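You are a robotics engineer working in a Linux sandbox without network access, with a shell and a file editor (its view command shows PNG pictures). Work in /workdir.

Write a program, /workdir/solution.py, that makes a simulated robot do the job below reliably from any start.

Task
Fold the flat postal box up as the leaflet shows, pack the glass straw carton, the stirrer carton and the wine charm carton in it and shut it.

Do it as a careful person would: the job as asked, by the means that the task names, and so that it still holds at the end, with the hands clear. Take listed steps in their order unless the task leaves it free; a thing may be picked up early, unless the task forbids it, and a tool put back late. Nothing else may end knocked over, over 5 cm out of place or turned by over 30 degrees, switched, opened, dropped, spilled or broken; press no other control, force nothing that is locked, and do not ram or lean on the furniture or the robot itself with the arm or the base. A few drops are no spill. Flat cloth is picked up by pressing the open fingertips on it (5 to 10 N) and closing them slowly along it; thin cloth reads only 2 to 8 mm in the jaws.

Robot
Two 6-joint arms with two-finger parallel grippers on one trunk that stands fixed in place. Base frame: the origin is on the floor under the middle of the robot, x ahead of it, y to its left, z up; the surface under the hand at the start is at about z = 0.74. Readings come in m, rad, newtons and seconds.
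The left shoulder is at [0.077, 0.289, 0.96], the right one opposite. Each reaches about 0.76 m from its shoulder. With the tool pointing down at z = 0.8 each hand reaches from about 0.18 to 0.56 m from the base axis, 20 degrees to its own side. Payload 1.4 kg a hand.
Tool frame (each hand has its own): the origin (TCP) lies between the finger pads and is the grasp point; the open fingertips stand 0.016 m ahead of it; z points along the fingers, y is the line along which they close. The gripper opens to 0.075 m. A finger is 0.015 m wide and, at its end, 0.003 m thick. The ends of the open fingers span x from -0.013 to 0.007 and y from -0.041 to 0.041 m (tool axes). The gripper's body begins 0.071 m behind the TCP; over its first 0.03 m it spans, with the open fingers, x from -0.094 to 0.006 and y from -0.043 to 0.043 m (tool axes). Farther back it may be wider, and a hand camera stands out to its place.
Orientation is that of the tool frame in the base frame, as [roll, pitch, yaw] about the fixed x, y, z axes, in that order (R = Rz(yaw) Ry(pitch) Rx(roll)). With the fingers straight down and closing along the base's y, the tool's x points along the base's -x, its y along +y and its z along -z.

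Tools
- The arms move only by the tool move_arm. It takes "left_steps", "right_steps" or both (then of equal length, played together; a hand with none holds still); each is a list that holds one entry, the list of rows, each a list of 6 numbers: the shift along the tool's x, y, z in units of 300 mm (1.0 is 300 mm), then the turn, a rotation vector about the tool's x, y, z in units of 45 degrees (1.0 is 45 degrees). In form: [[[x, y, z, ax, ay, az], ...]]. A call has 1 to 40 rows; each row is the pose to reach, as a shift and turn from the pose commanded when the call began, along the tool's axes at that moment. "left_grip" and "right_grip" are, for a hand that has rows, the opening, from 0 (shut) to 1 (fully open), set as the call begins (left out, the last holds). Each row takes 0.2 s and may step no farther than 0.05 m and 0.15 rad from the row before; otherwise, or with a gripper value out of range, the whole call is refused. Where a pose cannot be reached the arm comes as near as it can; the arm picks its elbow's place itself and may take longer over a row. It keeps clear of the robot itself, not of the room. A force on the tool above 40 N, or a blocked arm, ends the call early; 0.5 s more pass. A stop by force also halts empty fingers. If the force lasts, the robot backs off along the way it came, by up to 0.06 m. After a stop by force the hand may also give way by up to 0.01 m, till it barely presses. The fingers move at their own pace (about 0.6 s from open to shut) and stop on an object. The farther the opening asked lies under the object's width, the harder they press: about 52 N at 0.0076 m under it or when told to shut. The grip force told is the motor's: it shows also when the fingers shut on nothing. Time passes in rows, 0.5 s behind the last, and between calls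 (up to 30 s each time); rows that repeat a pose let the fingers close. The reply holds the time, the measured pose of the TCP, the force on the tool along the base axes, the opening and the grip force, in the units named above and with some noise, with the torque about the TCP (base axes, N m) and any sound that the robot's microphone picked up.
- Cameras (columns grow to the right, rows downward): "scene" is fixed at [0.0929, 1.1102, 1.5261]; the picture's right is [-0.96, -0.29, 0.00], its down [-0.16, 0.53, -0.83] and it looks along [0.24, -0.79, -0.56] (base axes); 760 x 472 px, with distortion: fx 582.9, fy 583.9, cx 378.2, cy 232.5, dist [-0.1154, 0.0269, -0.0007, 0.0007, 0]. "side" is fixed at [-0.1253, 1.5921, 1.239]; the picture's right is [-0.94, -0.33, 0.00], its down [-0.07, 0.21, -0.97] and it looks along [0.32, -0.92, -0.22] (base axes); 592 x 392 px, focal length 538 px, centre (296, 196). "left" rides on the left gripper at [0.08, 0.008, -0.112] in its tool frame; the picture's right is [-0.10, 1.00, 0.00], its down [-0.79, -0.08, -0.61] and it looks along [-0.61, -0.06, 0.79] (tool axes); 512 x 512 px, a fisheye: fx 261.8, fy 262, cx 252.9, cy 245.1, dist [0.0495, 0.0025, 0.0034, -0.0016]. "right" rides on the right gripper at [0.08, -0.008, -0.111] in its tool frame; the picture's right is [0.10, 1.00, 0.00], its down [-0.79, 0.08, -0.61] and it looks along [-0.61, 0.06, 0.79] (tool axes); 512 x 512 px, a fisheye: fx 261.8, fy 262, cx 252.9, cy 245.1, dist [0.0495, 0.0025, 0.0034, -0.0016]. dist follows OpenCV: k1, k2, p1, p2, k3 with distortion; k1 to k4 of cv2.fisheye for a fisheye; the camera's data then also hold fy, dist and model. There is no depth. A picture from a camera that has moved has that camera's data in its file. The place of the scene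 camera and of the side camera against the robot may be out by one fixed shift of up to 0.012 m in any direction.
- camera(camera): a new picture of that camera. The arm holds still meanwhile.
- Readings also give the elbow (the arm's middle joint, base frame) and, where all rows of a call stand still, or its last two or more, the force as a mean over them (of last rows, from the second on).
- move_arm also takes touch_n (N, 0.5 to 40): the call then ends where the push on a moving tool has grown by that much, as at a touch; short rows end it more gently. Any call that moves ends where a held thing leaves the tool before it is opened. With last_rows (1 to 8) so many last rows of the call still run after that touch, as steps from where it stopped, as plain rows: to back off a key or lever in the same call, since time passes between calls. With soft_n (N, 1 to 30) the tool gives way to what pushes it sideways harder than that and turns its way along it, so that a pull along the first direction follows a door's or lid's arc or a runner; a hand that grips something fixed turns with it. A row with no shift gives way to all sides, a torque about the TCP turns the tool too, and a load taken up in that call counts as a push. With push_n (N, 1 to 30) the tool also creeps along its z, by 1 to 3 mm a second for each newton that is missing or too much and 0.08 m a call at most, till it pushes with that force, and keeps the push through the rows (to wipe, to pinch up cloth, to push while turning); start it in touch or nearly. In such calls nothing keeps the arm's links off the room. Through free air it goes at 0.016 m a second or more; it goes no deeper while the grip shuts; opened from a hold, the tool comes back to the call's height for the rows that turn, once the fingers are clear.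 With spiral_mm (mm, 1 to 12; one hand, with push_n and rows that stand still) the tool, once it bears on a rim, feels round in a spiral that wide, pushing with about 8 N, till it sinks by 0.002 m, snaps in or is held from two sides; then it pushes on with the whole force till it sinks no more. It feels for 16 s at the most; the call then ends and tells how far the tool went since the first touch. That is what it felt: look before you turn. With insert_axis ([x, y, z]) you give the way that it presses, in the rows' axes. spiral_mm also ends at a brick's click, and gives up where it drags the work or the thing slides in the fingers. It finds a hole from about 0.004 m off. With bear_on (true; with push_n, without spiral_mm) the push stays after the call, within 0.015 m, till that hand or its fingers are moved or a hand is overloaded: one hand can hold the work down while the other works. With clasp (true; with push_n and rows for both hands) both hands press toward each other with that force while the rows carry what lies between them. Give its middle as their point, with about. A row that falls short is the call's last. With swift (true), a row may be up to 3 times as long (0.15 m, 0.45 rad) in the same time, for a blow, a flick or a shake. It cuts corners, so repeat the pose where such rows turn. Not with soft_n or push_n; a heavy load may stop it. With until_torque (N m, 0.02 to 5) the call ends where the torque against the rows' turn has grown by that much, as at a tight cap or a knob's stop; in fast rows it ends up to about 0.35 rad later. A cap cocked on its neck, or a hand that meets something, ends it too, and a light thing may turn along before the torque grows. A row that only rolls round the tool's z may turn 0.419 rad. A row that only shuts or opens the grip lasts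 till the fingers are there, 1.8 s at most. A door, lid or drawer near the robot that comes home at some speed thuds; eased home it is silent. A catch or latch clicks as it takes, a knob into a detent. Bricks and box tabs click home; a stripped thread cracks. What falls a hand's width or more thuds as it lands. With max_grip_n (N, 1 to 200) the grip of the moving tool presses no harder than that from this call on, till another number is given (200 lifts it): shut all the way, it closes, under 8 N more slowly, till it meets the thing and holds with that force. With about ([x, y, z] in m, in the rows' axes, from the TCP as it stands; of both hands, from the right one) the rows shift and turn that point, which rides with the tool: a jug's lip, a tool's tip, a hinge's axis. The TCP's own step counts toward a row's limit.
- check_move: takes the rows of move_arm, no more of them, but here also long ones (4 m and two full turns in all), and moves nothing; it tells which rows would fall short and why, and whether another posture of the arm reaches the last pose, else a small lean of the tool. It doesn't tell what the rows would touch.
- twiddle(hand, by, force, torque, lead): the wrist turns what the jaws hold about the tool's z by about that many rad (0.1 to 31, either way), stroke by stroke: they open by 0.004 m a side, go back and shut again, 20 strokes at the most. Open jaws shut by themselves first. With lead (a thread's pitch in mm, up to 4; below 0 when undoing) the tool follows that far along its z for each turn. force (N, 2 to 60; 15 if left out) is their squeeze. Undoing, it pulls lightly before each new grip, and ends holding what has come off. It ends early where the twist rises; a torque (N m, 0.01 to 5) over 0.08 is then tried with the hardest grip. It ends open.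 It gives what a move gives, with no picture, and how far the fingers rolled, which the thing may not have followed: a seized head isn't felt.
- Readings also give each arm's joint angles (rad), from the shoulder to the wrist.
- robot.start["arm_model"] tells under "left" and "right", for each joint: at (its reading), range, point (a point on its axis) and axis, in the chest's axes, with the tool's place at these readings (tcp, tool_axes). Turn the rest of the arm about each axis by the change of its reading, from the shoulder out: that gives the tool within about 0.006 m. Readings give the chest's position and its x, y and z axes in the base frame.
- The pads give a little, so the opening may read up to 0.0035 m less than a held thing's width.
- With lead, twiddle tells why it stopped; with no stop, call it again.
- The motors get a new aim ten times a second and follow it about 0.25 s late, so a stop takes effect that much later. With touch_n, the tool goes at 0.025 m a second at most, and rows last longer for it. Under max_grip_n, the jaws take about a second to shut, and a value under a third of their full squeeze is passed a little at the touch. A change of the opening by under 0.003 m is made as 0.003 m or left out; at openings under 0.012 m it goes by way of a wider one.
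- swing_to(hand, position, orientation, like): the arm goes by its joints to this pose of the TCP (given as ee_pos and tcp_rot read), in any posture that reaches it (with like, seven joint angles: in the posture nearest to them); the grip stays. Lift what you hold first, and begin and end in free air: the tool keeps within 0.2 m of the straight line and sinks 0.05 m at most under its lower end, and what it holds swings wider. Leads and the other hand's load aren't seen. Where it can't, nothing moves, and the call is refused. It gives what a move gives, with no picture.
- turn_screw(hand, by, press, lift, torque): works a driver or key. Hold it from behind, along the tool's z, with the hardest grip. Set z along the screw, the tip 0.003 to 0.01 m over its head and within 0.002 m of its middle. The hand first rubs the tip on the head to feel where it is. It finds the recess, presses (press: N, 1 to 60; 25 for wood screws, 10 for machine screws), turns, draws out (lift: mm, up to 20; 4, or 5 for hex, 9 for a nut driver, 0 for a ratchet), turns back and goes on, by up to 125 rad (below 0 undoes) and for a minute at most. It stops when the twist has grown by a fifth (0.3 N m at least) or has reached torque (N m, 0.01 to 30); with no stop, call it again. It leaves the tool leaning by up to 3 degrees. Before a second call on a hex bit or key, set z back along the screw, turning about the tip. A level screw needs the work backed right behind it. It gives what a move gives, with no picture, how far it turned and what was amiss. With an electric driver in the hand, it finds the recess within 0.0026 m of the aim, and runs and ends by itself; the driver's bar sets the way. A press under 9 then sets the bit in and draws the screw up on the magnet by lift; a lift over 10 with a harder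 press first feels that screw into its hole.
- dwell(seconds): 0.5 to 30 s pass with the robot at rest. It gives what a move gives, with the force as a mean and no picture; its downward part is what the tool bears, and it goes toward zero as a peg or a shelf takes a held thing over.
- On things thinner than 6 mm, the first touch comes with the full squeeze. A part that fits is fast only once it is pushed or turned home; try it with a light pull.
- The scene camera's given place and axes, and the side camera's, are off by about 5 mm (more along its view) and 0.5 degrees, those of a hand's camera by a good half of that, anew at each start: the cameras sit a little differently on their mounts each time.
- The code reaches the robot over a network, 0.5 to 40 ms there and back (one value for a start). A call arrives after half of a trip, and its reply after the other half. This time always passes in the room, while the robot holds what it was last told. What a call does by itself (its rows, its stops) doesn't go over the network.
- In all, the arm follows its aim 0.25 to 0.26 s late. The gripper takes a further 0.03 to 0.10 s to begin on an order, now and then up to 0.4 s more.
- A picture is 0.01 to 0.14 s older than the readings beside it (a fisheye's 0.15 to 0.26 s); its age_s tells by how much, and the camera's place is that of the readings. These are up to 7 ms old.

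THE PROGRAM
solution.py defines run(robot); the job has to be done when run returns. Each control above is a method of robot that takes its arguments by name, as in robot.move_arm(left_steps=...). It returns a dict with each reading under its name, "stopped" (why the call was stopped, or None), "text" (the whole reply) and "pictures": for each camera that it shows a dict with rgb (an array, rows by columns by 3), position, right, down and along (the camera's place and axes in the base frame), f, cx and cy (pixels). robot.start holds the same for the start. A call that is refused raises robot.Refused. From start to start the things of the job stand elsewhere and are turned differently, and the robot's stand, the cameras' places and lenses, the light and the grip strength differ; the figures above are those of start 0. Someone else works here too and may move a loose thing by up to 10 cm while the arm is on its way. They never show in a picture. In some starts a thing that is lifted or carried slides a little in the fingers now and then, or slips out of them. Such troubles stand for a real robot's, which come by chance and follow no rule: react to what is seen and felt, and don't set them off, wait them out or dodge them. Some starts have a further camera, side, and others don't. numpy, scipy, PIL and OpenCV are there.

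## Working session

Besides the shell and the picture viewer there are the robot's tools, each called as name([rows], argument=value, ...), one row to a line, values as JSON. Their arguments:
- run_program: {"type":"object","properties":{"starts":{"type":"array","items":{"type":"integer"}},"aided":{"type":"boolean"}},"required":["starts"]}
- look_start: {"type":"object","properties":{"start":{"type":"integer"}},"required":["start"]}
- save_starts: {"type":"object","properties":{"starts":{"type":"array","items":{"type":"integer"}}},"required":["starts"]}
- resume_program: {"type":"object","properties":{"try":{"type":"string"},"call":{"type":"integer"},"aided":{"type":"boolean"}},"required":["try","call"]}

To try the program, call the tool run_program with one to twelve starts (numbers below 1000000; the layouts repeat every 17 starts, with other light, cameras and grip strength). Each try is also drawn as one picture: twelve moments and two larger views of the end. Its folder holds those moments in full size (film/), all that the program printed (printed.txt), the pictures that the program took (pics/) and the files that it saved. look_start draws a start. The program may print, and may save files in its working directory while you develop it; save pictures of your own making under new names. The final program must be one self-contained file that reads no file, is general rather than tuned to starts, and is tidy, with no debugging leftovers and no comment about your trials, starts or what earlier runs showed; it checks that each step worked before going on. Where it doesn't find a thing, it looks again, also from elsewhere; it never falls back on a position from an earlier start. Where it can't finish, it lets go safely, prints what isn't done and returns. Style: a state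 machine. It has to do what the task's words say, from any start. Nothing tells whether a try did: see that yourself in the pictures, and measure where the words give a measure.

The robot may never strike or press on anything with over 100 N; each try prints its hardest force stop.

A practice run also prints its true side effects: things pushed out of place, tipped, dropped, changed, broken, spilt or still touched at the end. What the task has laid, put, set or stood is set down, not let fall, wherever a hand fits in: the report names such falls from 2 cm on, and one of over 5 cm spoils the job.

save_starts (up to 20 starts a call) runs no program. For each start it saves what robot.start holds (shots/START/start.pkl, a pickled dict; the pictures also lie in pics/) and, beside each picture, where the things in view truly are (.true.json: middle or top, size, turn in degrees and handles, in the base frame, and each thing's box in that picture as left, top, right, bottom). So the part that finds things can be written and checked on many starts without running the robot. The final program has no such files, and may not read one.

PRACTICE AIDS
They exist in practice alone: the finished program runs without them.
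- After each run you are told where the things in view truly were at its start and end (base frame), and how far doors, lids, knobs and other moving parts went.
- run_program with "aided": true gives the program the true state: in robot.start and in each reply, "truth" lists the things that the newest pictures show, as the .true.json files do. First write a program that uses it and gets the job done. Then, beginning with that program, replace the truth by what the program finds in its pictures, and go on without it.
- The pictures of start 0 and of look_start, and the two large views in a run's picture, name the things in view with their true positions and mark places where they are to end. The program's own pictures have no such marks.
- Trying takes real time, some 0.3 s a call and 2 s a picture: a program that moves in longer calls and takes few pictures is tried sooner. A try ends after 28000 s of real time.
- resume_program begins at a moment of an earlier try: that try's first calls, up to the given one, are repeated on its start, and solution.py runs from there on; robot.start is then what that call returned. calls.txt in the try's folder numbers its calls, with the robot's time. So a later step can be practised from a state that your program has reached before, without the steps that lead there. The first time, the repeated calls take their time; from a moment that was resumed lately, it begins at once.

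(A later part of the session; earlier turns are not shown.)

```bash
cd /workdir/src; cat e_motion.py f_planner.py
```

```text
# ======================================================================== motion

PARK = {hand: Way([0.37, 0.08 + 0.31 * side, 1.03], about(Y, -20) @ DOWN) for hand, side in SIDE.items()}
EASY_JOINTS = LIMITS[0] + [0.12, 0.12, 0.8, 0.12, 0.12, 0.12], LIMITS[1] - 0.12


def rows_between(start, end):
    """Commanded poses from start to end, each within what one row may do."""
    change = inverse(start) @ end
    shift, turn = change[:3, 3], rotation_vector(change[:3, :3])
    count = int(max(norm(shift) / 0.048, norm(turn) / 0.145)) + 1
    return [start @ nudge(np.r_[shift, turn] * (k + 1) / count) for k in range(count)]


def row_of(change):
    return np.r_[change[:3, 3] / 0.3, rotation_vector(change[:3, :3]) / (np.pi / 4)].tolist()


class Hands:
    """Moves the two arms: round what stands on the table, and against the card with a given force."""

    def __init__(self, robot, scene):
        self.robot, self.scene, self.arms = robot, scene, scene.arms
        self.time, self.heard = robot.start['time'], ''
        self.random = np.random.default_rng(0)

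    def __getitem__(self, hand):
        return self.arms[hand]

    def call(self, control, **arguments):
        try:
            reply = getattr(self.robot, control)(**arguments)
        except self.robot.Refused as refusal:
            raise Trouble(f'{control} was refused: {refusal}') from refusal
        self.time = reply['time']
        self.heard += str(reply.get('heard', ''))
        for arm in self.arms.values():
            arm.read(reply)
        return reply

    def wait(self, seconds):
        self.call('dwell', seconds=seconds)

    def picture(self, camera):
        return self.robot.camera(camera=camera)['pictures'][camera]

    def move(self, paths, grips=None, step=0.025, turn=0.1, sense=None, **options):
        """Take each hand through its list of ways; `grips` are openings that are set as the move begins."""
        commands = {}
        for hand, ways in paths.items():
            arm, poses = self[hand], [self[hand].command]
            for goal in ways:
                for way in arm.way.steps_to(goal, step, turn):
                    poses += rows_between(poses[-1], arm.aim(way, sense))
            commands[hand] = poses[1:]
        self.play(commands, grips or {}, options)

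    def play(self, commands, grips, options):
        """Send commanded poses to the robot, and go on with them where a call ends early for no grave reason."""
        while commands:
            count = max(map(len, commands.values()))
            commands = {hand: poses + poses[-1:] * (count - len(poses)) for hand, poses in commands.items()}
            arguments, done = dict(options), min(count, 40)
            for hand, poses in commands.items():
                arguments[hand + '_steps'] = [[row_of(row) for row in inverse(self[hand].command) @ poses[:done]]]
                if hand in grips:
                    self[hand].grip = grips[hand]
                    arguments[hand + '_grip'] = grips[hand] / WIDE
            reply, grips = self.call('move_arm', **arguments), {}
            slip = re.search(r'row (\d+).*left the tool', reply['stopped'] or '')
            if slip and not self.scene.carried:
                done = min(int(slip[1]), done) - 1
                commands = {hand: commands.get(hand, [arm.command] * count) for hand, arm in self.arms.items()}
                for arm in self.arms.values():
                    arm.command, arm.adrift = arm.reading, True
            else:
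                done = self.rows_played(reply, done)
                for hand, poses in commands.items():
                    self[hand].command = poses[done - 1]
            commands = {hand: rows_between(self[hand].command, poses[done]) + poses[done + 1:]
                        for hand, poses in commands.items() if done < count}

    def rows_played(self, reply, sent):
        """Raises Trouble if the call was stopped, or if an arm fell well short of the row with which it ended."""
        shorts = np.array(re.findall(r'row (\d+):[^;]*; short by ([\d.]+) m and ([\d.]+) rad', reply['text']), float)
        if reply['stopped'] or (shorts.reshape(-1, 3)[:, 1:] > [0.02, 0.12]).any():
            for arm in self.arms.values():
                arm.forget_aim()
            raise Trouble(reply['stopped'] or 'an arm fell short of its way')
        for arm in self.arms.values():
            arm.adrift |= len(shorts) > 0
        return int(shorts[0, 0]) if len(shorts) else sent

    def grip(self, hand, opening, force=200):
        self.play({hand: [self[hand].command] * 3}, {hand: opening}, {'max_grip_n': force})

    def settle(self, hand):
        """Give the arm its aim outright, since shifts from an unknown command would keep its error."""
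        arm = self[hand]
        command = arm.aim(arm.way)
        like = np.insert(arm.joints, 2, 0).tolist()
        orientation = Rotation.from_matrix(command[:3, :3]).as_euler('xyz').tolist()
        reply = self.call('swing_to', hand=hand, position=command[:3, 3].tolist(), orientation=orientation, like=like)
        arm.command, arm.adrift = command, False
        self.rows_played(reply, 0)

    def route(self, hand, goal, opening):
        """Ways to the goal that keep clear of the box, the other arm and everything else."""
        scene, start = self.scene, self[hand].way
        other, panels = self[OTHER[hand]].balls, scene.box @ panel_poses(scene.angles)

        def clearance(joints):
            balls, radii = arm_balls(hand, joints, opening), RADII
            between_arms = apart(balls, other) - 0.015
            if scene.carried:
                load = apply(links_at(hand, joints).tool, scene.carried.balls)
                balls, radii = np.hstack([balls, load]), np.r_[RADII, [0.015] * load.shape[1]]
            gaps = np.minimum(panel_gaps(balls, panels).min(1), np.minimum(scene.room.gaps(balls), balls[..., 2] - TABLE))
            return np.minimum((gaps - radii).min(1), between_arms), balls[:, 0]

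        def raised(way, shift):
            return np.clip(solve_arm(hand, way.shifted(shift).tool)[0], *EASY_JOINTS)

        def detours():
            yield []
            park = raised(PARK[hand], NOTHING)
            for height in (0.05, 0.11, 0.18):
                first, last = raised(start, UP * height), raised(goal, UP * height)
                yield from ([first], [last], [first, last], [first, park, last])
            for k in range(150):
                shifts = self.random.normal([0, 0.04 * SIDE[hand], 0.1], 0.06, (2, 3))
                yield [raised(start, shifts[0])] + [park] * (k % 2) + [raised(goal, shifts[1])]

        ends = solve_arm(hand, np.array([start.tool, goal.tool]))[0]
        (end_gaps, end_tips), best, least_lack = clearance(ends), None, 0.012
        for detour in detours():
            corners, path = [ends[0], *detour, ends[1]], []
            for a, b in zip(corners, corners[1:]):
                count = int(np.abs((b - a) * [1.5, 1.5, 1.3, 1, 1, 0.6]).max() / 0.07) + 1
                path += list(np.linspace(a, b, count + 1)[1:])
            gaps, tips = clearance(np.array(path))
            lack = (np.minimum(0.022, (end_gaps + 0.2 * cdist(tips, end_tips)).min(1)) - 0.003 - gaps).max()
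            if lack < least_lack:
                best, least_lack = np.array(path), lack
            if lack <= 0:
                break
        if best is None:
            raise Trouble(f'there is no free way for the {hand} arm')
        return [Way(apply(tool, goal.at), tool[:3, :3], at=goal.at) for tool in links_at(hand, best).tool]

    def travel(self, hand, goal, opening=None):
        arm = self[hand]
        if opening is not None and opening < arm.grip:
            self.grip(hand, opening)
        grips = {} if opening in (None, arm.grip) else {hand: opening}
        ways = self.route(hand, goal, max(arm.opening, opening or 0))
        self.move({hand: ways}, grips, step=0.04, turn=0.14)
        if arm.adrift:
            self.settle(hand)

    def park(self, hand):
        if norm(self[hand].way.tool - PARK[hand].tool).max() > 0.002:
            self.travel(hand, PARK[hand])

    def press(self, hand, way):
        """Come down on a way from above, gently, and then push with its force."""
        above = [way.shifted(UP * height) for height in (0.012, 0.005, 0.001)]
        self.move({hand: above + [way.pushing(-UP * 3), way]})

    def lift(self, hand, height=0.06):
        way = self[hand].way.shifted()
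        self.move({hand: [way, way, way.shifted(UP * height)]})

    def follow(self, hand, stops, leeway, step=0.008):
        """Go through the stops, and make up for the arm's give by up to `leeway` along each of the box's axes."""
        arm, axes, ahead = self[hand], self.scene.box[:3, :3], np.zeros(3)
        for stop in stops:
            most = np.array(leeway(stop))
            for attempt in range(5):
                ahead = np.clip(ahead, -most, most)
                grips = {} if stop.opening == arm.grip else {hand: stop.opening}
                self.move({hand: [stop.way.adjusted(axes @ ahead)]}, grips, step=step)
                error = (arm.point - stop.way.point) @ axes
                ahead -= 0.7 * error
                if norm(error[most > 0.01]) < 0.004 + 0.001 * attempt:
                    break

    def push_round(self, hand, stops, name, step=0.006, keep=0.6, most=8):
        """Turn a panel through the stops, in steps from where the hand has got to, with the force that it takes.

        Returns whether the hand came to the end without slipping off.
        """
        arm, ways = self[hand], [stop.way for stop in stops]
        normals = [self.scene.box[:3, :3] @ hinge(name, stop.angles).normal for stop in stops]
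        marks = np.cumsum([0] + [norm(b.point - apply(a.tool, b.at)) for a, b in zip(ways, ways[1:])])
        end = marks[-1]

        def place(distance):
            position = np.interp(distance, marks, np.arange(len(ways)))
            i = min(int(position), len(ways) - 2)
            share = position - i
            return ways[i].toward(ways[i + 1], share), unit(normals[i] * (1 - share) + normals[i + 1] * share)

        aim, extra, offset = 0, 0, NOTHING
        for count in range(int(end / step * 1.6) + 12):
            way, normal = place(aim)
            before, after = place(min(aim, end - 0.002) - 0.004)[0], place(aim + 0.002)[0]
            tangent = unit(after.point - apply(before.tool, after.at))
            sense = (solve_arm(hand, after.tool)[0] - solve_arm(hand, before.tool)[0]) / 0.002 if count else None
            self.move({hand: [way.adjusted(offset, normal * extra)]}, step=step * 1.5, sense=sense)
            lag = (way.point - arm.point) @ tangent
            aside = arm.point - way.point + lag * tangent
            if norm(aside) > 0.016 or lag < -0.025:
                return False
            if aim == end and lag < 0.003:
                return True
            if count:
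                stiffness = 1 / ((jacobian(hand, arm.joints)[:, :3] @ normal) ** 2 / STIFFNESS).sum()
                extra = np.clip(extra + 0.6 * max(200, stiffness) * lag, -3, most)
            offset, aim = aside * keep, min(max(aim - lag, 0) + step, end)
        return False


# ======================================================================== the planner
# A step offers each hand many options, as stops in the box's frame. The planner picks those that
# the arms reach and that leave the most room, and finds a better place for the box if there are none.

Stop = namedtuple('Stop', 'phase way opening angles')
Option = namedtuple('Option', 'merit touch stops detail', defaults=[None])
Fits = namedtuple('Fits', 'numbers merits rooms shares balls')
Plan = namedtuple('Plan', 'score worker holder')
LEAST_ROOM, AMPLE_ROOM = 0.003, 0.02
THINGS = 'things'


def rating(merits, rooms):
    return np.where(rooms > LEAST_ROOM, merits + np.minimum(rooms / AMPLE_ROOM, 1), -np.inf)


class Stance:
    """An option that a hand has taken up; `share` is the part of the forces that the arm is strong enough for."""

    def __init__(self, hand, option, share):
        self.hand, self.option, self.share = hand, option, share

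    def path(self, scene):
        """The stops by their phase, for the box as it is now."""
        path = defaultdict(list)
        for stop in self.option.stops(scene.angles):
            way = stop.way.adjusted(NOTHING, stop.way.force * (self.share - 1)).within(scene.box)
            path[stop.phase].append(stop._replace(way=way))
        return path


def ways_of(*phases):
    return [stop.way for stops in phases for stop in stops]


class Choices:
    """The options of one hand in which its gripper clears the box, as arrays over option and stop."""

    def __init__(self, options, angles, presses=False):
        paths = [list(option.stops(angles)) for option in options]

        def table(value):
            return np.array([[value(stop) for stop in path] for path in paths])

        tools, openings = table(lambda stop: stop.way.tool), table(lambda stop: stop.opening)
        poses, wrenches = table(lambda stop: panel_poses(stop.angles)), table(lambda stop: stop.way.wrench)
        balls = gripper_balls(tools, openings)
        gaps = panel_gaps(balls.astype(np.float32), poses.astype(np.float32)).min(1) - GRIPPER[:, 3]
        touched = np.array([[name in option.touch for name in PANELS] for option in options])
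        gaps[..., :FINGERS] += np.where(touched, 1, 0.004)[..., None]
        rooms = np.minimum(gaps.min((1, 2)), (balls[..., 2] - GRIPPER[:, 3])[..., FINGERS:].min((1, 2)))
        kept = np.flatnonzero(rooms > LEAST_ROOM)
        self.options, self.presses = [options[number] for number in kept], presses
        self.merits, self.rooms = np.array([option.merit for option in self.options]), rooms[kept]
        self.tools, self.openings, self.poses, self.wrenches = tools[kept], openings[kept], poses[kept], wrenches[kept]
        self.together = np.array([stop.phase not in ('above', 'alone') for stop in paths[0]])
        self.among_things = THINGS in options[0].touch

    def hopes(self, hand, boxes):
        """For poses of the box, a rating that no option passes there."""
        stops = np.unique(np.linspace(0, self.together.sum() - 1, 4).astype(int))
        margins = solve_arm(hand, boxes[:, None, None] @ self.tools[:, self.together][:, stops])[1].min(2)
        return rating(self.merits, np.minimum(self.rooms, 0.1 * margins)).max(1, initial=-np.inf)

    def fits(self, hand, box, room, most):
        """The best options with the box at that pose, the very best first."""
        joints, margins = solve_arm(hand, box @ self.tools)
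        numbers = np.flatnonzero(0.1 * margins.min(1) > LEAST_ROOM)
        joints, merits, shares = joints[numbers], self.merits[numbers], np.ones(len(numbers))
        wrenches = self.wrenches[numbers] @ np.kron(np.eye(2), box[:3, :3].T)
        jacobians = jacobian(hand, joints)
        gives = (jacobians @ wrenches[..., None])[..., 0] / STIFFNESS
        if self.presses:
            shares = np.minimum(1, 0.1 / norm(gives[:, 1, None] @ jacobians[:, 1, :, :3])[:, 0])
            merits = merits + 2 * (shares - 1)
        loaded = joints + gives * shares[:, None, None]
        rooms = np.minimum(self.rooms[numbers], 0.1 * np.minimum(margins[numbers], limit_margin(loaded)).min(1))
        best = np.argsort(-rating(merits, rooms))[:most]
        numbers, joints, loaded = numbers[best], joints[best], loaded[best]

        balls = arm_balls(hand, joints, self.openings[numbers])
        links = slice(len(GRIPPER), len(GRIPPER) + 3)
        around = room.gaps(balls) - RADII
        around[..., :FINGERS] += 1 if self.among_things else 0.004
        beyond_edge = np.where(balls[..., 0, 2] < TABLE + 0.008, room.behind_edge(balls[..., 0, :]), 1)
        to_panels = panel_gaps(balls[..., links, :], box @ self.poses[numbers]).min(2) - RADII[links]
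        over_table = (balls[..., 2] - RADII - TABLE)[..., FINGERS:]
        rooms = np.min([rooms[best], beyond_edge.min(1)] + [g.min((1, 2)) for g in (around, to_panels, over_table)], 0)

        hardest = norm(self.wrenches[..., :3]).sum(0).argmax()
        pushing = arm_balls(hand, loaded[:, [hardest]], self.openings[numbers][:, [hardest]])
        balls = np.concatenate([balls[:, self.together], pushing], 1)
        ratings = rating(merits[best], rooms)
        order = np.argsort(-ratings)[:np.isfinite(ratings).sum()]
        return Fits(numbers[order], merits[best][order], rooms[order], shares[best][order], balls[order])

    def best(self, box, room):
        """The best rating that either hand gets with the box at that pose."""
        fits = [self.fits(hand, box, room, 20) for hand in SIDE]
        return max(rating(fit.merits, fit.rooms).max(initial=-np.inf) for fit in fits)

    def stance(self, hand, fits, index):
        return Stance(hand, self.options[fits.numbers[index]], fits.shares[index])


class Step:
    """The choices of the working hand and of the one that holds the box, and the place that suits them best."""

    def __init__(self, work, hold=None, home=None, hands=tuple(SIDE), in_line=0):
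        self.work, self.hold, self.home, self.hands, self.in_line = work, hold, home, hands, in_line

    def hopes(self, boxes):
        return np.max([self.work.hopes(hand, boxes) + (self.hold.hopes(OTHER[hand], boxes) if self.hold else 1)
                       for hand in self.hands], 0)

    def plan(self, box, room, least=-np.inf):
        """The best plan that scores more than `least`, or None."""
        best = None
        for hand in self.hands:
            workers = self.work.fits(hand, box, room, 40)
            if len(workers.numbers):
                plans = self.pairs(hand, workers, box, room, least) if self.hold else self.alone(hand, workers)
                for plan in plans:
                    if plan.score > least:
                        best, least = plan, plan.score
        return best

    def alone(self, hand, workers):
        yield Plan(rating(workers.merits, workers.rooms)[0] + 1, self.work.stance(hand, workers, 0), None)

    def pairs(self, hand, workers, box, room, least):
        """Ever better plans in which the other hand holds the box, clear of the working one."""
        holders = self.hold.fits(OTHER[hand], box, room, 300)
        hopes, sideways = rating(holders.merits, holders.rooms), self.hold.tools[holders.numbers, 1, 1, 3]
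        for index, score in enumerate(rating(workers.merits, workers.rooms)):
            offsets = self.in_line * np.abs(sideways - self.work.tools[workers.numbers[index], -1, 1, 3])
            for first in range(0, len(hopes), 20):
                if score + hopes[first] <= least:
                    break
                part = slice(first, first + 20)
                spare = apart(holders.balls[part], workers.balls[index, ::-2]).min(1) - 0.02
                scores = score + rating(holders.merits[part], np.minimum(holders.rooms[part], spare)) - offsets[part]
                if scores.max() > least:
                    least = scores.max()
                    yield Plan(least, self.work.stance(hand, workers, index),
                               self.hold.stance(OTHER[hand], holders, first + scores.argmax()))


def places_between(start, goals, count=25):
    change = goals - start
    change[..., 2] = wrap(change[..., 2])
    return start + change[..., None, :] * np.linspace(0, 1, count)[:, None]


class Ground:
    """The places to which the box can be slid."""

    def __init__(self, scene):
        self.room, self.outline, self.here = scene.room, outline_points(scene.angles), place_of(scene.box)
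        self.margin = min(0.02, self.clearance(self.here) - 0.003)

    def clearance(self, places):
        boxes = on_table(places)
        floor = apply(boxes, np.c_[PANELS['floor'].outline, np.zeros(4)])
        return np.minimum(self.room.gaps(apply(boxes, self.outline)).min(-1), self.room.behind_edge(floor).min(-1))

    def stations(self, home):
        """Free places round `home`, the nearest first."""
        shifts = product(np.arange(-8, 9) * 0.025, np.arange(-14, 9) * 0.025, np.arange(-180, 180, 12))
        places = np.array(list(shifts)) + home
        places = places[self.clearance(places) > 0.02]
        return places[np.argsort(effort(home, places))]

    def path_to(self, goal):
        """Places on a free way to the goal, straight or round one corner; None if there is no such way."""
        corners = np.vstack([(self.here + places_between(self.here, goal)[-1]) / 2, self.stations(goal)])
        corners = corners[np.argsort(effort(self.here, corners) + effort(goal, corners), kind='stable')]
        for some in np.array_split(corners[:3000], 30):
            paths = np.hstack([places_between(self.here, some, 15), places_between(goal, some, 15)[:, -2::-1]])
            free = self.clearance(paths).min(1) > self.margin
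            if free.any():
                return paths[free.argmax()]
        return None


def better_place(step, scene, least):
    """The way to a place where the step scores more than `least`, after a charge for being far from its home."""
    ground, best = Ground(scene), None
    places = ground.stations(step.home)
    for some in np.array_split(places[:1500], 10):
        charges = 4 * effort(step.home, some)
        hopes = step.hopes(on_table(some)) - charges if len(some) else []
        for index in np.argsort(hopes)[::-1][:8]:
            plan = hopes[index] > least and step.plan(on_table(some[index]), scene.room, least + charges[index])
            path = ground.path_to(some[index]) if plan else None
            if path is not None:
                best, least = path, plan.score - charges[index] + 0.05
        if best is not None and least > 1 - charges.max():
            break
    return best


def best_slide(choices, places, scene):
    """The grip in which one hand takes the box farthest along the places, and the places that it gets to."""
    slides = []
    for hand in SIDE:
        fits = choices.fits(hand, scene.box, scene.room, 20)
        for index, number in enumerate(fits.numbers):
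            joints, margins = solve_arm(hand, on_table(places)[:, None] @ choices.tools[number])
            gaps = (scene.room.gaps(arm_balls(hand, joints, choices.openings[number])) - RADII).min(-1)
            rooms = np.minimum.accumulate(np.minimum(0.1 * margins, gaps).min(1))
            count = np.count_nonzero(rooms > 2 * LEAST_ROOM)
            if count > 2:
                score = 6 * count / len(places) + rating(fits.merits[index], min(fits.rooms[index], rooms[count - 1]))
                slides.append((score, choices.stance(hand, fits, index), places[:count]))
    return max(slides, key=lambda slide: slide[0])[1:] if slides else None
```

```bash
cd /workdir/src; cat e2_eyes.py d3_tracker.py
```

```text
# ======================================================================== looking

CAMERAS = ('scene', 'left', 'right')
Viewpoints = namedtuple('Viewpoints', 'ways joints eyes')


class Eyes:
    """Takes the hand cameras to where they see what is in question, and hands their views to the scene."""

    def __init__(self, hands, scene):
        self.hands, self.scene, self.tracker = hands, scene, scene.tracker

    def views(self, *cameras):
        self.hands.wait(0.5)
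        return [View(camera, self.hands.picture(camera), self.scene.arms) for camera in cameras]

    def overviews(self):
        """Views of the whole table by all cameras, from ever other places."""
        for aside, turn in ((0, 0), (0.1, 30), (-0.08, -30)):
            for hand, side in SIDE.items():
                self.hands.travel(hand, Way(PARK[hand].point + Y * aside * side, about(UP, turn * side) @ PARK[hand].axes))
            yield self.views(*CAMERAS)

    def viewpoints(self, hand, targets):
        """Ways in which the hand points at one of the targets from free air."""
        leans = [lean(*angles) for angles in product(range(0, 360, 30), (8, 24, 40), range(0, 360, 45))]
        ways = [Way(target - axes[:, 2] * distance, axes) for target, axes, distance in product(targets, leans, (0.1, 0.17))]
        tools = np.array([way.tool for way in ways])
        joints, margins = solve_arm(hand, tools)
        numbers = np.flatnonzero(margins > 0.15)
        balls = arm_balls(hand, joints[numbers], WIDE)
        gaps = np.minimum(panel_gaps(balls, self.scene.panels).min(1), self.scene.room.gaps(balls))
        gaps = np.minimum((gaps - RADII).min(1), apart(balls, self.hands[OTHER[hand]].balls) - 0.02)
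        numbers = numbers[gaps > 0.03]
        return Viewpoints([ways[number] for number in numbers], joints[numbers], apply(tools[numbers], LENS))

    def middle(self, name):
        return apply(self.scene.panels[NUMBER[name]], [*PANELS[name].outline.mean(0), 0])

    # ---- the first look round

    def survey(self):
        """Find the blank, learn the arms' faults from views all round it, and map what else is on the table."""
        views = self.find_box()
        self.scene.furnish(views)
        for hand in SIDE:
            views += self.tour(hand)
        if not self.tracker.calibrate(views):
            raise Trouble('the views of the blank do not agree')
        for carton in self.scene.cartons:
            self.scene.find(carton, views)
        self.scene.furnish(views)

    def tour(self, hand):
        """Views of the blank in five postures that differ as much as they can."""
        ways, joints, _ = self.viewpoints(hand, [self.middle(name) for name in ('front', 'floor', 'lid')])
        chosen, views = [], []
        for _ in range(min(len(ways), 5)):
            postures = np.vstack([self.hands[hand].joints, joints[chosen]])
            chosen.append(cdist(joints, postures, w=[2, 2, 2, 1, 1, 0.4]).min(1).argmax())
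        for number in sorted(chosen, key=lambda number: joints[number, -1]):
            self.hands.travel(hand, ways[number], WIDE)
            views += self.views(hand)
        self.hands.park(hand)
        return views

    # ---- the box

    def find_box(self):
        for views in self.overviews():
            if self.tracker.search(views):
                return views
        raise Trouble('the box is not to be seen')

    def look(self, hand):
        """Look at the box from where the hand stands, and search for it if it is not where it was."""
        views = self.views(hand)
        if not (self.tracker.follow(views[0]) or self.tracker.search(views + self.views('scene', OTHER[hand]))):
            self.tracker.lost = True
            raise Trouble('the box is not where it was')
        return views[0]

    def confirm(self, hand):
        """Look from where the hand stands, to be sure that the box is still where the plan has it."""
        before = place_of(self.scene.box)
        view = self.look(hand)
        if effort(before, place_of(self.scene.box)) > 0.02:
            raise Trouble('the box has been moved')
        return view

    def in_sight(self, points, eyes, arm):
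        """For each of the eyes, which of the points it would see past the box's panels and an arm."""
        distances, rays = norm(points - eyes[:, None]), unit(points - eyes[:, None])
        seen = cast(eyes[:, None, None], rays, self.scene.panels[None])[0] > distances - 0.004
        balls = arm.balls[0, BULK] - eyes[:, None]
        nearest = np.clip(rays @ balls.swapaxes(1, 2), 0, distances[..., None])
        return seen & (dot(balls, balls)[:, None] - nearest ** 2 > (RADII[BULK] + 0.012) ** 2).all(-1)

    def telling(self, name, eyes, arm):
        """How well each of the eyes would see a panel turn: from 0 to 1."""
        panels, chosen = self.scene.panels, np.isin(PIECES.panel, [NUMBER[part] for part in with_children(name)])
        chosen = np.flatnonzero(chosen)[::1 + chosen.sum() // 40]
        own, (crease, _, _, axis) = panels[PIECES.panel[chosen]], hinge(name, self.scene.angles)
        points, ends = (apply(own, (PIECES.middle + PIECES.half * k)[chosen, None])[:, 0] for k in (0, 1))
        motions = cross(self.scene.box[:3, :3] @ axis, points - apply(self.scene.box, crease))
        rays = points - eyes[:, None]
        levers = dot(unit(cross(rays, ends - points)), motions) / norm(rays)
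        told = np.minimum(levers ** 2 / 0.04, 1) * self.in_sight(points, eyes, arm)
        return np.sqrt(np.minimum(told.sum(1) / 14, 1))

    def approach(self, target, worth):
        """Bring a hand to where its view is worth the most, without a long way and from a new side; returns it."""
        options = []
        for hand in SIDE:
            ways, joints, eyes = self.viewpoints(hand, [target])
            if ways:
                scores = 4 * worth(eyes, self.hands[OTHER[hand]]) - 0.3 * norm(joints - self.hands[hand].joints)
                scores += 10 * cdist(eyes, [NOTHING] + [view.eye for view in self.tracker.views]).min(1).clip(0, 0.15)
                options.append((scores.max(), hand, ways[scores.argmax()]))
        if not options:
            raise Trouble('no hand gets a view of the box')
        _, hand, way = max(options, key=lambda option: option[0])
        self.hands.travel(hand, way, WIDE)
        return hand

    def inspect(self):
        """See where the box lies, and how the panels stand that are in doubt."""
        def worth(eyes, arm):
            return np.mean([self.telling(name, eyes, arm) for name in names], 0)

        for count in range(5):
            names = list(self.tracker.doubts) or ['floor']
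            self.look(self.approach(np.mean([self.middle(name) for name in names], 0), worth))
            if count:
                self.tracker.resolve(0.9 if count < 3 else 0)
            if not self.tracker.doubts:
                break

    # ---- the cartons

    def look_into_box(self, cartons):
        """A view in which the places of these cartons in the box show well."""
        def worth(eyes, arm):
            return 2 * self.in_sight(points, eyes, arm).mean(1)

        points = np.vstack([carton.top(self.scene.box @ pose([*carton.slot, CARD])) for carton in cartons])[::5]
        return self.look(self.approach(self.middle('floor'), worth))

    def find_carton(self, carton):
        seen = []
        for views in self.overviews():
            seen += views + [self.look_into_box(self.scene.cartons)]
            if self.scene.find(carton, seen[-4:]):
                return
        if not self.scene.find(carton, seen, 0.1):
            raise Trouble(f'the {carton.name} is not to be seen')

    def confirm_carton(self, hand, carton):
        """Look from over a carton, to be sure that it still lies where the plan has it."""
        before, size, views = carton.pose, carton.size, self.views(hand)
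        if not self.scene.find(carton, views, 0.45) and not carton.shows_at(before, views[0], self.scene.panels):
            carton.pose = None
            raise Trouble(f'the {carton.name} is not where it was')
        if effort(place_of(before), place_of(carton.pose)) > 0.04 or size[1] != carton.size[1]:
            raise Trouble(f'the {carton.name} has been moved')

    def check_packed(self):
        """See that the packed cartons lie in their berths; those that do not have to be found anew."""
        unseen = [carton for carton in self.scene.cartons if carton.berth is not None]
        self.tracker.expect({})
        for _ in range(3):
            view, box = self.look_into_box(unseen), self.scene.box
            unseen = [carton for carton in unseen if not carton.shows_at(box @ carton.berth, view, self.scene.panels)]
            if not unseen:
                break
        for carton in unseen:
            carton.pose = carton.berth = None


# ======================================================================== tracking the box
# One state holds the box's place, its angles, the faults of both arms, and a picture's own error of pose.

PLACE, ANGLES, WOBBLE = slice(0, 3), slice(3, 17), slice(53, 59)
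FAULTS = {'left': slice(17, 35), 'right': slice(35, 53)}
ANGLE = {name: 3 + number for number, name in enumerate(HINGES)}
CARRIES = np.array([[name in with_children(parent) for parent in ['floor'] * 3 + HINGES] for name in PANELS])
RANGES = {'top': (-4, 190, 2), 'back': (-2, 96, 1), 'lid': (-12, 100, 1), 'flap': (-4, 112, 2),
          **dict.fromkeys(EARS, (-60, 135, 2))}
HAND_WOBBLE, FIXED_WOBBLE = np.repeat([0.0005, 0.002], 3), np.repeat([0.009, 0.009], 3)
DRIFT = np.r_[[0.4] * 3, [1] * 3, [0.4] * 3, np.zeros(9)] * 1e-3
ROUGHLY = (0.022, 0.022, 6)
FAIR_QUALITY = 0.3

Match = namedtuple('Match', 'view pose belief support amount')


class Belief(namedtuple('Belief', 'state covariance')):
    def loosened(self, index, spread):
        extra = np.zeros(len(self.state))
        extra[index] = np.square(spread)
        return Belief(self.state, self.covariance + np.diag(extra))

    def reset(self, index, value, spread):
        state, covariance = self.state.copy(), self.covariance.copy()
        state[index], covariance[index], covariance[:, index] = value, 0, 0
        return Belief(state, covariance).loosened(index, spread)


def angles_in(state):
    return dict(zip(HINGES, state[ANGLES]))


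def poses_in(state):
    return on_table(state[PLACE]) @ panel_poses(angles_in(state))


def camera_pose(view, state):
    correction = view.arm.camera_correction(state[FAULTS[view.name]]) if view.arm else np.eye(4)
    return correction @ view.given @ nudge(state[WOBBLE])


def bent(name, angle):
    """The angles for a hinge. The narrow top of the front wall cannot be seen apart from the inner wall."""
    top = min(0.7 * angle, 82)
    return {'top': top, 'inner': angle - top} if name == 'top' else {name: angle}


def peaks(offsets, odds, window):
    """For each piece, the offset and height of its best peak within about that window."""
    rows = np.arange(len(odds))
    best = (odds - 0.5 * (offsets / window) ** 2)[:, 1:-1].argmax(1) + 1
    for _ in range(3):
        best = np.clip(best + np.argmax([odds[rows, best + k] - 1e-6 * k * k for k in (-1, 0, 1)], 0) - 1,
                       1, len(offsets) - 2)
    before, top, after = (odds[rows, best + k] for k in (-1, 0, 1))
    return offsets[best] + np.clip((before - after) / np.minimum(before - 2 * top + after, -1e-6) / 2, -1, 1), top


def support(*matches):
    return sum(match.support for match in matches)


def quality(*matches):
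    """The mean log odds of the pieces that were in view, drawn toward 0 where these are few."""
    return support(*matches) / (sum(match.amount for match in matches) + 20)


class Tracker:
    """Fits the model of the box to the edges in pictures, and learns the arms' faults as it does so.

    `doubts` holds the expected angles of the hinges that have to be seen anew, `before` their last known ones,
    and `views` what has been seen since the box was last handled.
    """

    def __init__(self, arms):
        self.arms, self.doubts, self.before, self.views, self.lost = arms, {}, {}, [], False
        spread = np.r_[np.ones(3), np.full(14, 0.15), FAULT_SPREAD, FAULT_SPREAD, np.ones(6)]
        self.belief = Belief(np.r_[np.zeros(17), USUAL_FAULTS, USUAL_FAULTS, np.zeros(6)], np.diag(spread ** 2))
        self.usual_quality = defaultdict(lambda: 2 * FAIR_QUALITY)
        self.random = np.random.default_rng(0)

    # ---- what the hands have done

    def put(self, place):
        self.belief, self.views = self.belief.reset(PLACE, place, [0.006, 0.006, 2]), []

    def assume(self, angles, spread=3):
        for name, angle in angles.items():
            self.belief = self.belief.reset(ANGLE[name], angle, spread)

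    def expect(self, angles):
        """The box has been handled, and these hinges should have come to rest at about these angles."""
        raised = [ANGLE[name] for name, angle in angles_in(self.belief.state).items() if abs(angle) > 3]
        self.belief, self.views = self.belief.loosened(PLACE, [0.004, 0.004, 1]).loosened(raised, 1.5), []
        self.before = {**angles_in(self.belief.state), **{name: self.before[name] for name in self.doubts}}
        self.doubts.update(angles)
        for name, angle in angles.items():
            self.assume(bent(name, angle))

    # ---- one view

    def twists(self, view, state):
        """For each part of the state, how it moves the panels that it carries, or the world before the camera."""
        twists = np.zeros((len(state), 6))
        twists[0, :3], twists[1, :3] = X, Y
        for index, (panel, matrix) in enumerate(zip(PANELS.values(), poses_in(state)), 2):
            point, axis = (panel.crease, panel.axis) if panel.parent else (NOTHING, UP)
            turn = np.radians(matrix[:3, :3] @ axis)
            twists[index] = np.r_[cross(apply(matrix, point), turn), turn]
        back = inverse(camera_pose(view, state))
        for index in np.r_[FAULTS.get(view.name, WOBBLE), WOBBLE]:
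            change = camera_pose(view, state + np.eye(len(state))[index] * 1e-6) @ back
            twists[index] = -1e6 * change[[0, 1, 2, 2, 0, 1], [3, 3, 3, 1, 2, 0]]
        return twists

    def edges(self, view, state, twists):
        """The edges of all panels whose angle is not in doubt, and how they move with the state."""
        unsure = CARRIES[:, [ANGLE[name] for name in self.doubts]].any(1)
        edges = Edges(view.moved_to(camera_pose(view, state)), poses_in(state)[None], ~unsure[PIECES.panel])
        slopes = edges.levers() @ twists.T
        slopes[:, :ANGLES.stop] *= CARRIES[PIECES.panel[edges.piece]]
        return edges, slopes

    def climb(self, edges, slopes, reach):
        """Among steps of about 1 along each column of `slopes`, the one that brings the pieces on the most edges."""
        odds, rows = edges.odds(np.arange(-reach, reach + 1)), np.arange(len(slopes))
        mean, root = np.zeros(slopes.shape[1]), np.eye(slopes.shape[1])
        for _ in range(5):
            steps = mean + self.random.standard_normal((500, len(mean))) @ root.T
            blurred = tolerant(odds, max(0.25 * np.median(norm(slopes @ root)), 0.8))
            columns = np.clip(np.rint(steps @ slopes.T).astype(int) + reach, 0, 2 * reach)
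            best = steps[np.argsort(0.5 * dot(steps, steps) - 0.5 * blurred[rows, columns] @ edges.weight)[:40]]
            mean, root = best[:12].mean(0), np.linalg.cholesky(0.8 * np.cov(best.T) + 0.08 * root @ root.T)
        return mean

    def match(self, view, belief):
        """The belief that comes of fitting a view, beside what was believed before."""
        state, covariance = belief.reset(WOBBLE, 0, HAND_WOBBLE if view.arm else FIXED_WOBBLE)
        root, twists, step = np.linalg.cholesky(covariance), self.twists(view, state), np.zeros(len(state))
        for share in (1, 0.35, 0.12):
            edges, slopes = self.edges(view, state + root @ step, twists)
            slopes = (slopes @ root * share) * (edges.weight > 0)[:, None]
            spread = np.percentile(np.r_[norm(slopes), 0], 90)
            if spread < 1.5:
                break
            main = np.linalg.eigh(slopes.T @ slopes)[1][:, -8:]
            step += main @ self.climb(edges, slopes @ main, int(min(3 * spread, 55)) + 2) * share
        offsets = np.arange(-6., 7)
        for window in (2.5, 1.5, 1.2):
            edges, slopes = self.edges(view, state + root @ step, twists)
            slopes, (found, heights) = slopes @ root, peaks(offsets, edges.odds(offsets), window)
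            wanted = found + slopes @ step
            for _ in range(4):
                weights = edges.weight * np.clip(heights / 2, 0, 1) / (1 + ((wanted - slopes @ step) / window) ** 2) ** 2
                information = np.eye(len(root)) + slopes.T @ (slopes * weights[:, None])
                step = np.linalg.solve(information, slopes.T @ (weights * wanted))
        belief = Belief(state + root @ step, root @ np.linalg.solve(information, root.T))
        edges, _ = self.edges(view, belief.state, twists)
        return Match(view, edges.view.pose, belief, edges.score().sum(), edges.weight.sum())

    def accept(self, match):
        self.belief, match.view.pose = match.belief, match.pose
        self.views.append(match.view)
        self.usual_quality[match.view.name] += 0.2 * (quality(match) - self.usual_quality[match.view.name])
        for hand, arm in self.arms.items():
            arm.faults = self.belief.state[FAULTS[hand]]

    def follow(self, view):
        """Take in a hand's view; returns whether it shows the box about where it was thought to be."""
        belief = self.belief.loosened(FAULTS[view.name], DRIFT)
        match, shifted = self.match(view, belief), self.match(view, belief.loosened(PLACE, ROUGHLY))
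        if shifted.support > 1.15 * match.support + 10:
            match, self.views = shifted, []
        if quality(match) < max(FAIR_QUALITY, 0.45 * self.usual_quality[view.name]):
            return False
        self.accept(match)
        return True

    # ---- several views

    def places_of_card(self, views, count):
        """The places at which the box would cover the most of what has the colour of card."""
        cells = np.argwhere(BLANK[::30, ::30] >= 0) * 30
        flat = np.c_[cells / 1000 - 0.35, np.zeros(len(cells))]
        card = apply(panel_poses(angles_in(self.belief.state))[BLANK[tuple(cells.T)]], flat[:, None])[:, 0]
        wood = np.mgrid[-0.3:0.4:0.025, -0.25:0.25:0.025, :1].reshape(3, -1).T
        wood = wood[np.abs(cdist(wood[:, :2], card[:, :2]).min(1) - 0.04) < 0.012]
        weights = np.r_[np.full(len(card), 1 / len(card)), np.full(len(wood), -1 / len(wood))]
        places = np.mgrid[0.24:0.66:0.02, -0.2:0.5:0.02, -180:180:10].reshape(3, -1).T
        ratings = np.zeros(len(places))
        for view, some in product(views, np.array_split(np.arange(len(places)), 40)):
            pixels = view.project(apply(on_table(places[some]), np.vstack([card, wood])))
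            ratings[some] += sample(view.cardness, pixels) @ weights
        for _ in range(count):
            place = places[ratings.argmax()]
            ratings[effort(place, places) < 0.042] = -np.inf
            yield place

    def chain(self, views, belief):
        """Matches of all the views, each of which builds on the better ones."""
        if not views:
            return []
        match = max((self.match(view, belief) for view in views), key=quality)
        others = [view for view in views if view is not match.view]
        return [match] + self.chain(others, match.belief if quality(match) > FAIR_QUALITY else belief)

    def adopt(self, matches):
        """Accept those of a chain that are good, if they are good enough to tell that this is the box."""
        if quality(matches[0]) < 2 * FAIR_QUALITY and quality(*matches) < FAIR_QUALITY:
            return False
        self.views, self.lost = [], False
        for match in matches:
            if quality(match) > FAIR_QUALITY:
                self.accept(match)
            else:
                match.view.pose = camera_pose(match.view, self.belief.reset(WOBBLE, 0, 0).state)
        return True

    def search(self, views):
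        """Look for the box all over the table; returns whether it was found."""
        beliefs = [self.belief.reset(PLACE, self.belief.state[PLACE], [0.005, 0.005, 1])]
        beliefs += [self.belief.reset(PLACE, place, ROUGHLY) for place in self.places_of_card(views, 14)]
        if self.doubts:
            unturned = self.belief.reset([ANGLE[name] for name in self.doubts], [self.before[name] for name in self.doubts], 3)
            beliefs += [unturned.reset(PLACE, belief.state[PLACE], ROUGHLY) for belief in beliefs[:6]]
        return self.adopt(max((self.chain(views, belief) for belief in beliefs), key=lambda chain: support(*chain)))

    def calibrate(self, views):
        """Work out the arms' faults anew, from views all round the box; returns whether they fit."""
        belief = self.belief.reset(PLACE, self.belief.state[PLACE], ROUGHLY)
        for index in FAULTS.values():
            belief = belief.reset(index, USUAL_FAULTS, FAULT_SPREAD)
        return self.adopt(self.chain(views, belief))

    def scan(self, name):
        """The likeliest angle of a hinge that is in doubt, and the chance that it lies within a few degrees."""
        carried, state = CARRIES[:, ANGLE[name]], self.belief.state
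        loose = CARRIES[:, [ANGLE[other] for other in self.doubts if other != name and carried[NUMBER[other]]]].any(1)
        loose = loose[np.where(PIECES.sort == FOLD, PIECES.parent, PIECES.panel)]
        tried = np.arange(*RANGES.get(name, (-4, 135, 2)))
        poses = on_table(state[PLACE]) @ [panel_poses({**angles_in(state), **bent(name, angle)}) for angle in tried]
        odds = np.log(0.01 + np.exp(-0.5 * ((tried - self.doubts[name]) / 5) ** 2))
        moving = carried[PIECES.panel] & ~((PIECES.panel == NUMBER[name]) & (PIECES.sort == FOLD))
        for view in self.views:
            edges = Edges(view, poses, moving)
            scores = 0.6 * edges.score()
            own, others = (np.bincount(edges.state, scores * (loose[edges.piece] == kind), len(tried))
                           for kind in (False, True))
            odds += np.logaddexp(own + np.logaddexp(others, 0), -3)
        chances = np.exp(odds - odds.max())
        near = np.abs(tried - tried[odds.argmax()]) < 5
        return np.average(tried[near], weights=chances[near]), chances[near].sum() / chances.sum()

    def resolve(self, least_chance):
        """Settle the doubts of which the views make sure enough, from the floor outward."""
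        for name in HINGES:
            if name in self.doubts and PANELS[name].parent not in self.doubts:
                angle, chance = self.scan(name)
                if chance >= least_chance:
                    self.assume(bent(name, angle), 2)
                    del self.doubts[name]
```

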